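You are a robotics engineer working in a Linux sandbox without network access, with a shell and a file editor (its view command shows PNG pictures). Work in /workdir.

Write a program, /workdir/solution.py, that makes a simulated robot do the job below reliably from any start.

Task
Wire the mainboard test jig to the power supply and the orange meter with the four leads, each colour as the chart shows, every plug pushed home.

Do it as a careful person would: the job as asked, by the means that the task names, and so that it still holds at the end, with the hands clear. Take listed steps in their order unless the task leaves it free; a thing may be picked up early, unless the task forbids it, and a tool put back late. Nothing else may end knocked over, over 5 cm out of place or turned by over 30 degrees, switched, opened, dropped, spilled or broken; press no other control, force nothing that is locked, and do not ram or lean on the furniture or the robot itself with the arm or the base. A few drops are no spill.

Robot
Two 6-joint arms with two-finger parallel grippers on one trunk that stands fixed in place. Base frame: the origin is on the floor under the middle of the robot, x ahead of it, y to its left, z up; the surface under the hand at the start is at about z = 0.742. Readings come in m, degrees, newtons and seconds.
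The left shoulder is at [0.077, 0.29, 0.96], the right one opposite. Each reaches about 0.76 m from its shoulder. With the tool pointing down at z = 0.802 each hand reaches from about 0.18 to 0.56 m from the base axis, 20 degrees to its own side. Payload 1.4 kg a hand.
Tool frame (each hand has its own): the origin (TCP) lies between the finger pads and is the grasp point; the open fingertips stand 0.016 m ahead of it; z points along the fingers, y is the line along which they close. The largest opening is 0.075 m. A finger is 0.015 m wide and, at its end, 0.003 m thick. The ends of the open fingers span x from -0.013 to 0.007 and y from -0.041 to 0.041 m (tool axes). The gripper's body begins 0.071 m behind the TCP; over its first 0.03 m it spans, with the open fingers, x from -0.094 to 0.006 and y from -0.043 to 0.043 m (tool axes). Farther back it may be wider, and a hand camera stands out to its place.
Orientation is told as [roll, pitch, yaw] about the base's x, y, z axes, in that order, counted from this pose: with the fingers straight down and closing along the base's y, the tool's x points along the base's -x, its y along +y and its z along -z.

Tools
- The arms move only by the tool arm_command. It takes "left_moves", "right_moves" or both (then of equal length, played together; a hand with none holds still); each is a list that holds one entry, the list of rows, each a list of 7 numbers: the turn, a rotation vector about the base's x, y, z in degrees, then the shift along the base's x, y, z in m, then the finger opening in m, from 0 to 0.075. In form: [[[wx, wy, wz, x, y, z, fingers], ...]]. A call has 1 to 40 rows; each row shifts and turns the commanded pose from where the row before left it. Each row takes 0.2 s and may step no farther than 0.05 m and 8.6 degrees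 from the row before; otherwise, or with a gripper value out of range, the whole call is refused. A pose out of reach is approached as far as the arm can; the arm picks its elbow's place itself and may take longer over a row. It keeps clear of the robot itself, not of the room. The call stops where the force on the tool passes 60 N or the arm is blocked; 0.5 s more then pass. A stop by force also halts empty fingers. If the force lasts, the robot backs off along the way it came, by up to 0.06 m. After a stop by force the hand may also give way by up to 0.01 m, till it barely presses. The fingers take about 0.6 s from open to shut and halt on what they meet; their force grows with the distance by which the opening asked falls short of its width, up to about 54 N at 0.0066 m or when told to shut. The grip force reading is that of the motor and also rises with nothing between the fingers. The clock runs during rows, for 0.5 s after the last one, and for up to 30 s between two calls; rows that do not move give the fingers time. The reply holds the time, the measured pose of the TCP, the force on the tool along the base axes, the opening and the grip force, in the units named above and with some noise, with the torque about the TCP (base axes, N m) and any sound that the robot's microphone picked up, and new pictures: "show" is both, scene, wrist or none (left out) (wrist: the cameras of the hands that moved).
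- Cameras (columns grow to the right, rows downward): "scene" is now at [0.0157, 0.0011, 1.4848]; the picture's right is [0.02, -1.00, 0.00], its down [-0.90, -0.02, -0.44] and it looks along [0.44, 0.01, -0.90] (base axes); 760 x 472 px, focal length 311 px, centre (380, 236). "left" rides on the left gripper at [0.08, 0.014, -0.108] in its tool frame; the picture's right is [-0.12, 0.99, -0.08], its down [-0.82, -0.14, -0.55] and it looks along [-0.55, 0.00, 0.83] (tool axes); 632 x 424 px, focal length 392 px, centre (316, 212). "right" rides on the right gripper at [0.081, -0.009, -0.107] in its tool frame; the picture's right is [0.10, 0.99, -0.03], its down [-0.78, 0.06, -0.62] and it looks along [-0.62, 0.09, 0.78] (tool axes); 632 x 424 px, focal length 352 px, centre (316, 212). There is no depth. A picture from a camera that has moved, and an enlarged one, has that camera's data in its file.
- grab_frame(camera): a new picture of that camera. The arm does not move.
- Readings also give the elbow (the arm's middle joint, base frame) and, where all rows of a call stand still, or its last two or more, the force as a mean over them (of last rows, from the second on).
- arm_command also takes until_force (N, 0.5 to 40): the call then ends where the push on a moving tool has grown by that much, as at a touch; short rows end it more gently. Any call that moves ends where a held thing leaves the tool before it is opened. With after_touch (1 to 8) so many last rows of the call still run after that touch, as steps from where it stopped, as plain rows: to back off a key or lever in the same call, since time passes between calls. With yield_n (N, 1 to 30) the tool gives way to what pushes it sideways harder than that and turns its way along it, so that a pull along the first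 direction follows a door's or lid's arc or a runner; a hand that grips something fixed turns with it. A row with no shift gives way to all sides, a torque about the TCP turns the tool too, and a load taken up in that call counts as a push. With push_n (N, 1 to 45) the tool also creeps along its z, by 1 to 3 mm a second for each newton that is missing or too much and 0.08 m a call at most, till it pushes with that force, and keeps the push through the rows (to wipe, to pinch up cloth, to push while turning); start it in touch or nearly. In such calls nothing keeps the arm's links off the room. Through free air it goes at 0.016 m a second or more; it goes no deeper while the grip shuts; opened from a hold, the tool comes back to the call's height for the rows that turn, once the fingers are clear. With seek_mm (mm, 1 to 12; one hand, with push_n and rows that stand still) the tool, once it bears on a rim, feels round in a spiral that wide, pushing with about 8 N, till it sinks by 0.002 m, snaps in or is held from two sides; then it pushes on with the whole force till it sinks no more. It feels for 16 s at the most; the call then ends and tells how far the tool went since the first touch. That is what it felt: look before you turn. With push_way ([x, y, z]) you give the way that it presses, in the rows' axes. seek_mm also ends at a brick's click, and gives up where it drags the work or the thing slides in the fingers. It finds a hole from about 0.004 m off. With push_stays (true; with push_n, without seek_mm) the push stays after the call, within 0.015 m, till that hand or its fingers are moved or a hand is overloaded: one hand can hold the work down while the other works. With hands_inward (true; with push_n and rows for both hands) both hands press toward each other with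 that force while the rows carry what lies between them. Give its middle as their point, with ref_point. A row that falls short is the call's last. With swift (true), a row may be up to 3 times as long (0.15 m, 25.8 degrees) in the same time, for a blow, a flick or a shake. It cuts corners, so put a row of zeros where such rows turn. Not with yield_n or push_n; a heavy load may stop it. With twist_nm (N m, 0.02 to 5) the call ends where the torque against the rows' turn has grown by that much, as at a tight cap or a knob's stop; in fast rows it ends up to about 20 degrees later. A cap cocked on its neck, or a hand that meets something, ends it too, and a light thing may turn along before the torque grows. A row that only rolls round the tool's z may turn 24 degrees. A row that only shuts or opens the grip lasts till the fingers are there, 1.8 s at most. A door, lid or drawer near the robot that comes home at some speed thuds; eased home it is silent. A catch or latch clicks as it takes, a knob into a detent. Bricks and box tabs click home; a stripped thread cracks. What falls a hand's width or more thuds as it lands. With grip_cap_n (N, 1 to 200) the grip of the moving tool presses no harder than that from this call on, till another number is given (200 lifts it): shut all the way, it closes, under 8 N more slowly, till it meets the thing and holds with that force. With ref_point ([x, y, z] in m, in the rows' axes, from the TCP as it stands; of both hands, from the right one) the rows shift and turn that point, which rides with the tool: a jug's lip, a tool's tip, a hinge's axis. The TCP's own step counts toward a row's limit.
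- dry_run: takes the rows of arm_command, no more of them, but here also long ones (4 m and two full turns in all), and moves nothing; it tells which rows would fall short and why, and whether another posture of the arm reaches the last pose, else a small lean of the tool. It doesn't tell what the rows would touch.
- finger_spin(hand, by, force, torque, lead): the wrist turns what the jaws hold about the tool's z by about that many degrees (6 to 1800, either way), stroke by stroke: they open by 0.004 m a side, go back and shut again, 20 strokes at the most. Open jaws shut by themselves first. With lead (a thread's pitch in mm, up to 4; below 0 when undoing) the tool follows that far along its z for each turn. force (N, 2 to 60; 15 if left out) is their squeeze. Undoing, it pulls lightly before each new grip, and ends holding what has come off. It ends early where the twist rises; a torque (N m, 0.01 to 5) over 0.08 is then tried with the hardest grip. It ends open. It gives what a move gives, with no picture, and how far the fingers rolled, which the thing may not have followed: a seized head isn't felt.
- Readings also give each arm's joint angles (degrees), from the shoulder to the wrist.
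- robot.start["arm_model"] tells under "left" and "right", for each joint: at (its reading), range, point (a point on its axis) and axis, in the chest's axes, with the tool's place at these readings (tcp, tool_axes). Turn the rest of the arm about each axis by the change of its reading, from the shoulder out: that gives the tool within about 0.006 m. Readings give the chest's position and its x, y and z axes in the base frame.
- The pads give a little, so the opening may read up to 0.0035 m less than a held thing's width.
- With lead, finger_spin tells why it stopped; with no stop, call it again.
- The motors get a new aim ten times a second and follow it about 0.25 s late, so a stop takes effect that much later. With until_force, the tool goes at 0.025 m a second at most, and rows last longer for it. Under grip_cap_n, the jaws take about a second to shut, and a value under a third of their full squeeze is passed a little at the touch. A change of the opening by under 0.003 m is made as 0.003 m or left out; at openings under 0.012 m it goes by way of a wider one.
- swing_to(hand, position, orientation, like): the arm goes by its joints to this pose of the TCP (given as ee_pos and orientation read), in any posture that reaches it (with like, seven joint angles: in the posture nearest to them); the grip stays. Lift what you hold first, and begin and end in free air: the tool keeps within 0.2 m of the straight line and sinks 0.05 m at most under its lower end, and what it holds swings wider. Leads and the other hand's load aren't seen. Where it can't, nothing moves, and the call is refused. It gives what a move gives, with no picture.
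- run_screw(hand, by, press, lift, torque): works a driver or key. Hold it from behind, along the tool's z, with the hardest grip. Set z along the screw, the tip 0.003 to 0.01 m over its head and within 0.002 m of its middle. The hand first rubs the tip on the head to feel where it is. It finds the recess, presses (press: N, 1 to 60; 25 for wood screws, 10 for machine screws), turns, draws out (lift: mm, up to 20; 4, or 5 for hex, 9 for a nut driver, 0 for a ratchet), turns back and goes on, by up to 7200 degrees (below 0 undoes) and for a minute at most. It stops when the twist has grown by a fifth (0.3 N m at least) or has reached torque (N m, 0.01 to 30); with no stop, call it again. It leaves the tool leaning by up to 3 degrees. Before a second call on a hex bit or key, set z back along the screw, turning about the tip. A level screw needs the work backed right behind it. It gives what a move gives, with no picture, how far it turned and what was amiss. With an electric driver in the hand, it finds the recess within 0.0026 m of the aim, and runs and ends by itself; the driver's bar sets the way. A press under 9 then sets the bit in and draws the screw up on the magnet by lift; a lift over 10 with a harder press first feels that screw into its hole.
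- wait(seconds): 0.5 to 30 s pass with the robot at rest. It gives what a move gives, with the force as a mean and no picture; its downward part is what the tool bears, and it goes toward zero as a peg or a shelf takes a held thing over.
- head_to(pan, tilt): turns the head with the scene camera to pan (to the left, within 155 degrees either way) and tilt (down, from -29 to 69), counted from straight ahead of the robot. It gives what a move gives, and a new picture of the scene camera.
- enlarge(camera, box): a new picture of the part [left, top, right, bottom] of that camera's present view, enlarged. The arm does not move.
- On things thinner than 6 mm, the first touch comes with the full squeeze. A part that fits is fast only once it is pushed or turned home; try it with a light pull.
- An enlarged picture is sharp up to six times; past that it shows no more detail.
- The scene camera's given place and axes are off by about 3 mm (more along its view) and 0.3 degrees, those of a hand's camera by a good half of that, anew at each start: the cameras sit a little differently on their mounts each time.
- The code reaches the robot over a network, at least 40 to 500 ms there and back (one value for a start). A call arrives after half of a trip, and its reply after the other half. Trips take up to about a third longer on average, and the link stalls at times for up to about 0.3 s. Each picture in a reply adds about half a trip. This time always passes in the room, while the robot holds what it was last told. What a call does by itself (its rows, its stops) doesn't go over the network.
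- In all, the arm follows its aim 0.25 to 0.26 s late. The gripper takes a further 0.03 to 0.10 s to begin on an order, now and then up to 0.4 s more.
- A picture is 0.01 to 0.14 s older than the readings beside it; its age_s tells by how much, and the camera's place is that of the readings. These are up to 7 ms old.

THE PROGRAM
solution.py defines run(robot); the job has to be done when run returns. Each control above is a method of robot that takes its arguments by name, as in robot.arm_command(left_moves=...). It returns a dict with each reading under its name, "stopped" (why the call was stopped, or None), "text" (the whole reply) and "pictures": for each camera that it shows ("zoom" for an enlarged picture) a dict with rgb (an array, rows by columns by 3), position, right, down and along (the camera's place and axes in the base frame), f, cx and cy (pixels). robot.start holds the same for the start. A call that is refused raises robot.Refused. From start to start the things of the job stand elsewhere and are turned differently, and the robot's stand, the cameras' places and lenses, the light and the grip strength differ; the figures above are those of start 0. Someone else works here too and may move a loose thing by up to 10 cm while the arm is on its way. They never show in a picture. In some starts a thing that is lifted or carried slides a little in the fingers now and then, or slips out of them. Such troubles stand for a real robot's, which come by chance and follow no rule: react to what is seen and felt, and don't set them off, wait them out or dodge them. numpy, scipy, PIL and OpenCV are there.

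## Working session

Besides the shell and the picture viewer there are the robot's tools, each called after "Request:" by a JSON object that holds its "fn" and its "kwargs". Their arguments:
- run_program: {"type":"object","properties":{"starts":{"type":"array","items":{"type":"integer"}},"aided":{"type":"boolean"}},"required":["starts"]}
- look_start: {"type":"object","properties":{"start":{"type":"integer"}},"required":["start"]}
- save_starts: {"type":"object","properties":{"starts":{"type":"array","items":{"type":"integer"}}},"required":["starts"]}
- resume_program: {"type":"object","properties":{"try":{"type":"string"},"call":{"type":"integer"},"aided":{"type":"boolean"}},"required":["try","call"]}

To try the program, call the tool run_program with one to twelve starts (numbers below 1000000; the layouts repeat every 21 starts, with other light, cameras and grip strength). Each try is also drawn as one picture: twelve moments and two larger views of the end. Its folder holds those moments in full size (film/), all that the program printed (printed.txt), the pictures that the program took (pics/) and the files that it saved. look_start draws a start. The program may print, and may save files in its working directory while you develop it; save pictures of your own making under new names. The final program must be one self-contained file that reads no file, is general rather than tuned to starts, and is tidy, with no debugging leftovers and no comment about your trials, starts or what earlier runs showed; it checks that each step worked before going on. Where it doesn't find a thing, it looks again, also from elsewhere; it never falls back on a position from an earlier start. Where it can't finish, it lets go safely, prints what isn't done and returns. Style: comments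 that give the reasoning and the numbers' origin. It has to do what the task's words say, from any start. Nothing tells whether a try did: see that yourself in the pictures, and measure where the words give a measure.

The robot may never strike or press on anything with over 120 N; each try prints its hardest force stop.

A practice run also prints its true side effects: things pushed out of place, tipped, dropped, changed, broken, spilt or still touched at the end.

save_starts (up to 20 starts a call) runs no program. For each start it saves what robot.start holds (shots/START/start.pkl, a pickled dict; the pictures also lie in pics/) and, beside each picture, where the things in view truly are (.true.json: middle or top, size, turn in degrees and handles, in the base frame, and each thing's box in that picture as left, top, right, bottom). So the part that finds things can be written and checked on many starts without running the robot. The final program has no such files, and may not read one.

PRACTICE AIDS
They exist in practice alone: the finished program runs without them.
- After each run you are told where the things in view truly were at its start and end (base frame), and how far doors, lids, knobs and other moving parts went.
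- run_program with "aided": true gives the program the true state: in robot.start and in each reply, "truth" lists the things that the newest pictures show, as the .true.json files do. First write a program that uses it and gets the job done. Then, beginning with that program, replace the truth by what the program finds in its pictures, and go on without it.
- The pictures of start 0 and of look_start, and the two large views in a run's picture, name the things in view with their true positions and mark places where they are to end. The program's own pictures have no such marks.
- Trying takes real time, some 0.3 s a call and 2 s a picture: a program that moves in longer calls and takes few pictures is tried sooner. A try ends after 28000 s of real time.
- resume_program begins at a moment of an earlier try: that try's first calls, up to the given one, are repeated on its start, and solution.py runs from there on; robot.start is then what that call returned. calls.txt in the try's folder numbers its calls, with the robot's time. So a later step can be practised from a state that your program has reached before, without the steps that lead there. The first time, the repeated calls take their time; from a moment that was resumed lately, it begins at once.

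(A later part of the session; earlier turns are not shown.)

Request:
{"fn": "run_program", "kwargs": {"starts": [117,102,120,126,127,128,129,130,131,132,133,135]}}

```text
start 117: the program ran to its end; ended at 1560 s after 921 calls; force stops 0; side effects: none; picture: runs/091_start117/film.png
truly, at the start (base frame, m): red patch lead middle [0.444, 0.115, 0.74]; red banana plug middle [0.452, 0.34, 0.74], turned -30.0 degrees; red banana plug middle [0.511, -0.073, 0.74], turned 44.0 degrees; yellow patch lead middle [0.434, 0.026, 0.739]; yellow banana plug middle [0.359, 0.228, 0.74], turned 44.0 degrees; yellow banana plug middle [0.441, -0.204, 0.74], turned 9.0 degrees; black patch lead middle [0.395, 0.196, 0.737]; black banana plug middle [0.371, 0.41, 0.74], turned -43.0 degrees; black banana plug middle [0.396, -0.018, 0.74], turned -36.0 degrees; blue patch lead middle [0.304, 0.051, 0.736]; blue banana plug middle [0.323, 0.263, 0.74], turned -37.0 degrees; blue banana plug middle [0.382, -0.158, 0.74], turned -1.0 degrees; small power supply middle [0.553, 0.424, 0.797], turned -103.0 degrees; orange meter middle [0.599, -0.155, 0.752], turned -87.0 degrees
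truly, at the end (base frame, m): red patch lead middle [0.467, 0.293, 0.764]; red banana plug middle [0.531, 0.233, 0.772], turned 83.0 degrees; red banana plug middle [0.478, 0.393, 0.767], turned -98.0 degrees; yellow patch lead middle [0.529, -0.053, 0.787]; yellow banana plug middle [0.543, 0.031, 0.77], turned -62.0 degrees; yellow banana plug middle [0.547, -0.185, 0.774], turned 121.0 degrees; black patch lead middle [0.454, 0.315, 0.765]; black banana plug middle [0.488, 0.461, 0.767], turned -97.0 degrees; black banana plug middle [0.535, 0.175, 0.77], turned 140.0 degrees; blue patch lead middle [0.522, -0.002, 0.78]; blue banana plug middle [0.546, -0.159, 0.774], turned 114.0 degrees; blue banana plug middle [0.54, 0.088, 0.77], turned -66.0 degrees
supply -: the pin did not meet the panel where it should, so the plug or the panel has shifted.
All eight plugs are home.

start 102: the program ran to its end; ended at 1518 s after 963 calls; force stops 0; side effects: none; picture: runs/091_start102/film.png
truly, at the start (base frame, m): red patch lead middle [0.496, 0.073, 0.752]; red banana plug middle [0.486, 0.305, 0.756], turned -23.0 degrees; red banana plug middle [0.531, -0.161, 0.756], turned -3.0 degrees; yellow patch lead middle [0.447, -0.115, 0.752]; yellow banana plug middle [0.473, 0.097, 0.756], turned -25.0 degrees; yellow banana plug middle [0.456, -0.334, 0.756], turned -33.0 degrees; black patch lead middle [0.388, 0.082, 0.755]; black banana plug middle [0.388, 0.292, 0.756], turned -34.0 degrees; black banana plug middle [0.401, -0.139, 0.756], turned 7.0 degrees; blue patch lead middle [0.381, 0.088, 0.753]; blue banana plug middle [0.347, 0.305, 0.756], turned -30.0 degrees; blue banana plug middle [0.416, -0.137, 0.756], turned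 13.0 degrees; small power supply middle [0.599, 0.344, 0.813], turned -58.0 degrees
truly, at the end (base frame, m): red patch lead middle [0.514, 0.151, 0.789]; red banana plug middle [0.557, 0.164, 0.786], turned 86.0 degrees; red banana plug middle [0.556, 0.275, 0.783], turned -59.0 degrees; yellow patch lead middle [0.556, -0.147, 0.812]; yellow banana plug middle [0.571, -0.041, 0.786], turned 53.0 degrees; yellow banana plug middle [0.577, -0.255, 0.79], turned 158.0 degrees; black patch lead middle [0.481, 0.17, 0.78]; black banana plug middle [0.561, 0.105, 0.786], turned 78.0 degrees; black banana plug middle [0.518, 0.335, 0.783], turned -57.0 degrees; blue patch lead middle [0.543, -0.074, 0.798]; blue banana plug middle [0.575, -0.228, 0.79], turned 107.0 degrees; blue banana plug middle [0.567, 0.018, 0.786], turned -152.0 degrees
truly, parts that move: door lever turns from 0 (shut) to 40 (open) degrees: -0 at the start, -0 to -0 on the way, -0 at the end
jig REF: the plug fell out of the socket.
All eight plugs are home.

start 120: the program ran to its end; ended at 1283 s after 704 calls; force stops 0; side effects: none; picture: runs/091_start120/film.png
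truly, at the start (base frame, m): red patch lead middle [0.439, 0.239, 0.744]; red banana plug middle [0.383, 0.47, 0.747], turned 15.0 degrees; red banana plug middle [0.494, 0.008, 0.747], turned 14.0 degrees; yellow patch lead middle [0.378, 0.185, 0.744]; yellow banana plug middle [0.325, 0.402, 0.747], turned 36.0 degrees; yellow banana plug middle [0.466, -0.01, 0.747], turned 55.0 degrees; black patch lead middle [0.401, 0.3, 0.744]; black banana plug middle [0.319, 0.503, 0.747], turned 45.0 degrees; black banana plug middle [0.438, 0.069, 0.747], turned 11.0 degrees; blue patch lead middle [0.369, 0.063, 0.744]; blue banana plug middle [0.321, 0.257, 0.747], turned 53.0 degrees; blue banana plug middle [0.397, -0.128, 0.747], turned 63.0 degrees; small power supply middle [0.509, 0.527, 0.805], turned -96.0 degrees
truly, at the end (base frame, m): red patch lead middle [0.434, 0.407, 0.771]; red banana plug middle [0.52, 0.348, 0.778], turned 103.0 degrees; red banana plug middle [0.431, 0.499, 0.775], turned -96.0 degrees; yellow patch lead middle [0.621, 0.032, 0.81]; yellow banana plug middle [0.566, 0.146, 0.778], turned 67.0 degrees; yellow banana plug middle [0.604, -0.064, 0.782], turned 119.0 degrees; black patch lead middle [0.424, 0.414, 0.784]; black banana plug middle [0.533, 0.29, 0.778], turned 151.0 degrees; black banana plug middle [0.439, 0.57, 0.775], turned -96.0 degrees; blue patch lead middle [0.55, 0.106, 0.788]; blue banana plug middle [0.598, -0.038, 0.782], turned 103.0 degrees; blue banana plug middle [0.553, 0.204, 0.778], turned -37.0 degrees
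All eight plugs are home.

start 126: the program ran to its end; ended at 1711 s after 818 calls; force stops 0; side effects: none; picture: runs/091_start126/film.png
truly, at the start (base frame, m): red patch lead middle [0.355, 0.102, 0.746]; red banana plug middle [0.369, 0.33, 0.748], turned -26.0 degrees; red banana plug middle [0.408, -0.126, 0.748], turned 11.0 degrees; yellow patch lead middle [0.353, -0.13, 0.746]; yellow banana plug middle [0.399, 0.092, 0.748], turned -15.0 degrees; yellow banana plug middle [0.393, -0.349, 0.748], turned 0.0 degrees; black patch lead middle [0.28, 0.001, 0.746]; black banana plug middle [0.246, 0.224, 0.748], turned 19.0 degrees; black banana plug middle [0.23, -0.222, 0.748], turned -9.0 degrees; blue patch lead middle [0.267, -0.128, 0.745]; blue banana plug middle [0.234, 0.095, 0.748], turned 30.0 degrees; blue banana plug middle [0.318, -0.341, 0.748], turned 29.0 degrees; small power supply middle [0.447, 0.247, 0.806], turned -87.0 degrees; orange meter middle [0.504, -0.289, 0.76], turned -86.0 degrees
truly, at the end (base frame, m): red patch lead middle [0.394, 0.189, 0.78]; red banana plug middle [0.385, 0.221, 0.775], turned -94.0 degrees; red banana plug middle [0.435, 0.1, 0.779], turned 42.0 degrees; yellow patch lead middle [0.503, -0.233, 0.857]; yellow banana plug middle [0.452, -0.318, 0.782], turned 4.0 degrees; yellow banana plug middle [0.448, -0.104, 0.779], turned -121.0 degrees; black patch lead middle [0.393, 0.175, 0.778]; black banana plug middle [0.439, 0.042, 0.779], turned 59.0 degrees; black banana plug middle [0.392, 0.291, 0.776], turned 84.0 degrees; blue patch lead middle [0.514, -0.169, 0.817]; blue banana plug middle [0.444, -0.046, 0.779], turned 118.0 degrees; blue banana plug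 middle [0.45, -0.292, 0.782], turned -99.0 degrees
All eight plugs are home.

start 127: the program ran to its end; ended at 1429 s after 809 calls; force stops 0; side effects: none; picture: runs/091_start127/film.png
truly, at the start (base frame, m): red patch lead middle [0.391, 0.231, 0.745]; red banana plug middle [0.345, 0.438, 0.748], turned 45.0 degrees; red banana plug middle [0.425, 0.009, 0.748], turned 23.0 degrees; yellow patch lead middle [0.36, 0.014, 0.745]; yellow banana plug middle [0.281, 0.217, 0.748], turned 37.0 degrees; yellow banana plug middle [0.345, -0.213, 0.748], turned -27.0 degrees; black patch lead middle [0.262, 0.133, 0.748]; black banana plug middle [0.275, 0.348, 0.749], turned 25.0 degrees; black banana plug middle [0.327, -0.073, 0.748], turned 38.0 degrees; blue patch lead middle [0.355, 0.081, 0.746]; blue banana plug middle [0.281, 0.301, 0.748], turned 18.0 degrees; blue banana plug middle [0.475, -0.118, 0.748], turned 32.0 degrees; small power supply middle [0.508, 0.439, 0.804], turned -102.0 degrees; orange meter middle [0.566, -0.149, 0.76], turned -82.0 degrees
truly, at the end (base frame, m): red patch lead middle [0.362, 0.324, 0.781]; red banana plug middle [0.432, 0.42, 0.775], turned -103.0 degrees; red banana plug middle [0.468, 0.23, 0.778], turned -33.0 degrees; yellow patch lead middle [0.499, -0.041, 0.805]; yellow banana plug middle [0.518, -0.181, 0.781], turned -53.0 degrees; yellow banana plug middle [0.496, 0.035, 0.778], turned -58.0 degrees; black patch lead middle [0.405, 0.33, 0.787]; black banana plug middle [0.446, 0.487, 0.775], turned -103.0 degrees; black banana plug middle [0.476, 0.174, 0.778], turned -34.0 degrees; blue patch lead middle [0.546, -0.043, 0.791]; blue banana plug middle [0.514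, -0.156, 0.781], turned -68.0 degrees; blue banana plug middle [0.488, 0.09, 0.778], turned 72.0 degrees
All eight plugs are home.

start 128: the program ran to its end; ended at 1546 s after 819 calls; force stops 0; side effects: none; picture: runs/091_start128/film.png
truly, at the start (base frame, m): red patch lead middle [0.396, 0.169, 0.735]; red banana plug middle [0.358, 0.404, 0.738], turned 9.0 degrees; red banana plug middle [0.434, -0.065, 0.738], turned 9.0 degrees; yellow patch lead middle [0.334, 0.106, 0.737]; yellow banana plug middle [0.282, 0.308, 0.738], turned 27.0 degrees; yellow banana plug middle [0.374, -0.095, 0.738], turned 44.0 degrees; black patch lead middle [0.36, 0.317, 0.736]; black banana plug middle [0.367, 0.54, 0.738], turned -11.0 degrees; black banana plug middle [0.378, 0.091, 0.738], turned -5.0 degrees; blue patch lead middle [0.334, 0.023, 0.735]; blue banana plug middle [0.25, 0.219, 0.738], turned 14.0 degrees; blue banana plug middle [0.343, -0.187, 0.738], turned 9.0 degrees; small power supply middle [0.512, 0.42, 0.796], turned -103.0 degrees; orange meter middle [0.587, -0.147, 0.751], turned -83.0 degrees
truly, at the end (base frame, m): red patch lead middle [0.385, 0.338, 0.775]; red banana plug middle [0.491, 0.236, 0.769], turned 137.0 degrees; red banana plug middle [0.433, 0.403, 0.766], turned -103.0 degrees; yellow patch lead middle [0.501, -0.044, 0.775]; yellow banana plug middle [0.537, -0.181, 0.773], turned 121.0 degrees; yellow banana plug middle [0.518, 0.032, 0.769], turned -61.0 degrees; black patch lead middle [0.425, 0.327, 0.79]; black banana plug middle [0.449, 0.471, 0.766], turned -103.0 degrees; black banana plug middle [0.499, 0.178, 0.769], turned -101.0 degrees; blue patch lead middle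 [0.512, -0.019, 0.776]; blue banana plug middle [0.533, -0.154, 0.773], turned 51.0 degrees; blue banana plug middle [0.51, 0.09, 0.769], turned -52.0 degrees
All eight plugs are home.

start 129: the program ran to its end; ended at 1527 s after 725 calls; force stops 0; side effects: none; picture: runs/091_start129/film.png
truly, at the start (base frame, m): red patch lead middle [0.357, -0.001, 0.744]; red banana plug middle [0.311, 0.223, 0.745], turned -9.0 degrees; red banana plug middle [0.418, -0.226, 0.745], turned 8.0 degrees; yellow patch lead middle [0.369, -0.036, 0.744]; yellow banana plug middle [0.421, 0.181, 0.745], turned -40.0 degrees; yellow banana plug middle [0.335, -0.263, 0.745], turned -14.0 degrees; black patch lead middle [0.364, 0.175, 0.742]; black banana plug middle [0.392, 0.41, 0.745], turned -7.0 degrees; black banana plug middle [0.336, -0.059, 0.745], turned -7.0 degrees; blue patch lead middle [0.368, -0.174, 0.744]; blue banana plug middle [0.35, 0.06, 0.749], turned 12.0 degrees; blue banana plug middle [0.366, -0.41, 0.745], turned 0.0 degrees; orange meter middle [0.532, -0.305, 0.757], turned -92.0 degrees; small power supply middle [0.543, 0.281, 0.8], turned -132.0 degrees
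truly, at the end (base frame, m): red patch lead middle [0.428, 0.216, 0.768]; red banana plug middle [0.468, 0.304, 0.771], turned -131.0 degrees; red banana plug middle [0.501, 0.086, 0.774], turned -53.0 degrees; yellow patch lead middle [0.513, -0.196, 0.806]; yellow banana plug middle [0.479, -0.328, 0.778], turned -92.0 degrees; yellow banana plug middle [0.494, -0.112, 0.774], turned -75.0 degrees; black patch lead middle [0.468, 0.201, 0.774]; black banana plug middle [0.499, 0.029, 0.774], turned 135.0 degrees; black banana plug middle [0.513, 0.354, 0.771], turned 46.0 degrees; blue patch lead middle [0.501, -0.163, 0.801]; blue banana plug middle [0.48, -0.303, 0.778], turned -13.0 degrees; blue banana plug middle [0.496, -0.056, 0.774], turned -71.0 degrees; door lever middle [0.132, 0.645, 1.02], turned to -0.0 degrees (shut 0.0, open 40.0)
truly, parts that move: door lever turns from 0 (shut) to 40 (open) degrees: -0 at the start, -0 to -0 on the way, -0 at the end
All eight plugs are home.

start 130: the program ran to its end; ended at 722 s after 368 calls; force stops 0; side effects: none; picture: runs/091_start130/film.png
truly, at the start (base frame, m): red patch lead middle [0.396, -0.115, 0.75]; red banana plug middle [0.441, 0.107, 0.752], turned -5.0 degrees; red banana plug middle [0.356, -0.303, 0.752], turned 57.0 degrees; yellow patch lead middle [0.372, -0.18, 0.75]; yellow banana plug middle [0.396, 0.019, 0.753], turned 11.0 degrees; yellow banana plug middle [0.352, -0.387, 0.752], turned 38.0 degrees; black patch lead middle [0.36, 0.046, 0.749]; black banana plug middle [0.398, 0.273, 0.752], turned -3.0 degrees; black banana plug middle [0.276, -0.168, 0.752], turned -12.0 degrees; blue patch lead middle [0.318, -0.203, 0.75];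 blue banana plug middle [0.395, 0.018, 0.764], turned -27.0 degrees; blue banana plug middle [0.29, -0.434, 0.752], turned 7.0 degrees; orange meter middle [0.474, -0.433, 0.764], turned -100.0 degrees; small power supply middle [0.564, 0.124, 0.808], turned -73.0 degrees; door middle [-0.076, 0.611, 1.006], turned to 0.0 degrees (shut 0.0, open 100.0)
truly, at the end (base frame, m): red patch lead middle [0.52, 0.103, 0.848]; red banana plug middle [0.426, 0.187, 0.755], turned -5.0 degrees; red banana plug middle [0.496, -0.042, 0.782], turned -60.0 degrees; yellow patch lead middle [0.335, -0.275, 0.792]; yellow banana plug middle [0.275, -0.438, 0.753], turned 15.0 degrees; yellow banana plug middle [0.463, -0.237, 0.782], turned -136.0 degrees; black patch lead middle [0.456, 0.027, 0.776]; black banana plug middle [0.367, 0.205, 0.752], turned -4.0 degrees; black banana plug middle [0.487, -0.098, 0.782], turned -72.0 degrees; blue patch lead middle [0.373, -0.191, 0.768]; blue banana plug middle [0.269, -0.365, 0.752], turned 161.0 degrees; blue banana plug middle [0.473, -0.182, 0.782], turned -80.0 degrees
truly, parts that move: door turns from 0 (shut) to 100 (open) degrees: 0 at the start, 0 to 0 on the way, 0 at the end; door lever turns from 0 (shut) to 40 (open) degrees: -0 at the start, -0 to -0 on the way, -0 at the end
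Looking again: the supply's outline was not found.
Looking again: the supply's outline was not found.
Looking again: the supply's outline was not found.
Giving up: the pictures could not be made sense of.
Not done: supply - has no plug; supply + has no plug; meter COM has no plug; meter V has no plug.

start 131: the program ran to its end; ended at 746 s after 426 calls; force stops 0; side effects: none; picture: runs/091_start131/film.png
truly, at the start (base frame, m): red patch lead middle [0.396, 0.059, 0.75]; red banana plug middle [0.405, 0.292, 0.751], turned 3.0 degrees; red banana plug middle [0.398, -0.171, 0.756], turned 13.0 degrees; yellow patch lead middle [0.4, -0.018, 0.75]; yellow banana plug middle [0.394, 0.21, 0.751], turned 15.0 degrees; yellow banana plug middle [0.404, -0.249, 0.751], turned 3.0 degrees; black patch lead middle [0.387, 0.134, 0.749]; black banana plug middle [0.34, 0.363, 0.751], turned 11.0 degrees; black banana plug middle [0.435, -0.096, 0.751], turned 13.0 degrees; blue patch lead middle [0.4, -0.094, 0.75]; blue banana plug middle [0.372, 0.137, 0.751], turned 2.0 degrees; blue banana plug middle [0.442, -0.324, 0.751], turned 3.0 degrees; small power supply middle [0.536, 0.316, 0.806], turned -73.0 degrees; orange meter middle [0.537, -0.218, 0.763], turned -92.0 degrees
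truly, at the end (base frame, m): red patch lead middle [0.502, 0.325, 0.834]; red banana plug middle [0.507, 0.171, 0.78], turned 42.0 degrees; red banana plug middle [0.392, 0.416, 0.751], turned -93.0 degrees; yellow patch lead middle [0.418, -0.084, 0.777]; yellow banana plug middle [0.306, -0.269, 0.751], turned 150.0 degrees; yellow banana plug middle [0.5, -0.024, 0.78], turned -64.0 degrees; black patch lead middle [0.444, 0.173, 0.77]; black banana plug middle [0.505, 0.115, 0.78], turned 72.0 degrees; black banana plug middle [0.353, 0.369, 0.751], turned -146.0 degrees; blue patch lead middle [0.532, -0.07, 0.785]; blue banana plug middle [0.404, -0.218, 0.751], turned -36.0 degrees; blue banana plug middle [0.502, 0.032, 0.781], turned 56.0 degrees
Looking again: the supply's outline was not found.
Looking again: the supply's outline was not found.
Looking again: the supply's outline was not found.
Giving up: the pictures could not be made sense of.
Not done: supply - has no plug; supply + has no plug; meter COM has no plug; meter V has no plug.

start 132: the program ran to its end; ended at 1420 s after 779 calls; force stops 0; side effects: none; picture: runs/091_start132/film.png
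truly, at the start (base frame, m): red patch lead middle [0.385, 0.296, 0.734]; red banana plug middle [0.329, 0.527, 0.737], turned 15.0 degrees; red banana plug middle [0.453, 0.068, 0.737], turned 15.0 degrees; yellow patch lead middle [0.431, 0.022, 0.734]; yellow banana plug middle [0.33, 0.191, 0.737], turned 39.0 degrees; yellow banana plug middle [0.478, -0.168, 0.737], turned -9.0 degrees; black patch lead middle [0.316, 0.155, 0.735]; black banana plug middle [0.326, 0.349, 0.737], turned 46.0 degrees; black banana plug middle [0.336, -0.054, 0.737], turned 33.0 degrees; blue patch lead middle [0.358, 0.008, 0.735]; blue banana plug middle [0.26, 0.209, 0.737], turned -7.0 degrees; blue banana plug middle [0.516, -0.167, 0.738], turned 36.0 degrees; small power supply middle [0.502, 0.457, 0.796], turned -105.0 degrees
truly, at the end (base frame, m): red patch lead middle [0.378, 0.396, 0.78]; red banana plug middle [0.42, 0.442, 0.765], turned 75.0 degrees; red banana plug middle [0.477, 0.279, 0.768], turned -29.0 degrees; yellow patch lead middle [0.513, -0.031, 0.796]; yellow banana plug middle [0.522, 0.075, 0.768], turned 84.0 degrees; yellow banana plug middle [0.559, -0.135, 0.772], turned 127.0 degrees; black patch lead middle [0.417, 0.372, 0.78]; black banana plug middle [0.439, 0.511, 0.765], turned -105.0 degrees; black banana plug middle [0.49, 0.22, 0.768], turned -31.0 degrees; blue patch lead middle [0.504, 0.024, 0.791]; blue banana plug middle [0.553, -0.109, 0.772], turned 30.0 degrees; blue banana plug middle [0.509, 0.133, 0.768], turned -53.0 degrees
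All eight plugs are home.

start 133: the program ran to its end; ended at 1207 s after 702 calls; force stops 0; side effects: none; picture: runs/091_start133/film.png
truly, at the start (base frame, m): red patch lead middle [0.46, -0.018, 0.747]; red banana plug middle [0.48, 0.219, 0.749], turned -5.0 degrees; red banana plug middle [0.442, -0.255, 0.749], turned -4.0 degrees; yellow patch lead middle [0.438, -0.151, 0.749]; yellow banana plug middle [0.499, 0.065, 0.749], turned -37.0 degrees; yellow banana plug middle [0.434, -0.382, 0.749], turned 6.0 degrees; black patch lead middle [0.323, 0.026, 0.746]; black banana plug middle [0.416, 0.215, 0.749], turned -62.0 degrees; black banana plug middle [0.362, -0.198, 0.749], turned 15.0 degrees; blue patch lead middle [0.296, -0.244, 0.746]; blue banana plug middle [0.408, -0.046, 0.749], turned -61.0 degrees; blue banana plug middle [0.246, -0.467, 0.749], turned 8.0 degrees; small power supply middle [0.628, 0.147, 0.808], turned -76.0 degrees; orange meter middle [0.548, -0.388, 0.762], turned -98.0 degrees
truly, at the end (base frame, m): red patch lead middle [0.482, 0.035, 0.775]; red banana plug middle [0.558, 0.009, 0.781], turned 66.0 degrees; red banana plug middle [0.564, 0.094, 0.777], turned 104.0 degrees; yellow patch lead middle [0.535, -0.265, 0.81]; yellow banana plug middle [0.489, -0.407, 0.785], turned -19.0 degrees; yellow banana plug middle [0.528, -0.199, 0.781], turned -82.0 degrees; black patch lead middle [0.483, 0.008, 0.777]; black banana plug middle [0.549, -0.05, 0.781], turned 61.0 degrees; black banana plug middle [0.546, 0.164, 0.777], turned 103.0 degrees; blue patch lead middle [0.556, -0.293, 0.818]; blue banana plug middle [0.537, -0.139, 0.781], turned 34.0 degrees; blue banana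 plug middle [0.493, -0.381, 0.784], turned 86.0 degrees; door lever middle [0.254, 0.599, 1.024], turned to -0.0 degrees (shut 0.0, open 40.0)
truly, parts that move: door lever turns from 0 (shut) to 40 (open) degrees: -0 at the start, -0 to -0 on the way, -0 at the end
All eight plugs are home.

start 135: the program ran to its end; ended at 1425 s after 812 calls; force stops 0; side effects: none; picture: runs/091_start135/film.png
truly, at the start (base frame, m): red patch lead middle [0.446, 0.03, 0.742]; red banana plug middle [0.469, 0.261, 0.745], turned -13.0 degrees; red banana plug middle [0.386, -0.173, 0.745], turned -69.0 degrees; yellow patch lead middle [0.38, -0.215, 0.742]; yellow banana plug middle [0.401, 0.019, 0.745], turned -5.0 degrees; yellow banana plug middle [0.36, -0.45, 0.745], turned -5.0 degrees; black patch lead middle [0.327, 0.059, 0.743]; black banana plug middle [0.397, 0.272, 0.745], turned -31.0 degrees; black banana plug middle [0.339, -0.169, 0.745], turned 1.0 degrees; blue patch lead middle [0.291, -0.14, 0.742]; blue banana plug middle [0.351, 0.074, 0.745], turned 6.0 degrees; blue banana plug middle [0.26, -0.364, 0.745], turned -12.0 degrees; orange meter middle [0.461, -0.387, 0.757], turned -104.0 degrees; small power supply middle [0.592, 0.193, 0.8], turned -97.0 degrees
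truly, at the end (base frame, m): red patch lead middle [0.506, 0.047, 0.775]; red banana plug middle [0.515, -0.001, 0.775], turned 71.0 degrees; red banana plug middle [0.522, 0.17, 0.771], turned -97.0 degrees; yellow patch lead middle [0.392, -0.275, 0.793]; yellow banana plug middle [0.467, -0.189, 0.774], turned 27.0 degrees; yellow banana plug middle [0.405, -0.398, 0.778], turned 175.0 degrees; black patch lead middle [0.47, 0.066, 0.767]; black banana plug middle [0.502, -0.055, 0.774], turned 63.0 degrees; black banana plug middle [0.529, 0.236, 0.771], turned 83.0 degrees; blue patch lead middle [0.502, -0.281, 0.842]; blue banana plug middle [0.481, -0.136, 0.774], turned 29.0 degrees; blue banana plug middle [0.411, -0.374, 0.778], turned -97.0 degrees; door lever middle [0.277, 0.626, 1.02], turned to -0.0 degrees (shut 0.0, open 40.0)
truly, parts that move: door lever turns from 0 (shut) to 40 (open) degrees: -0 at the start, -0 to -0 on the way, -0 at the end
All eight plugs are home.
```

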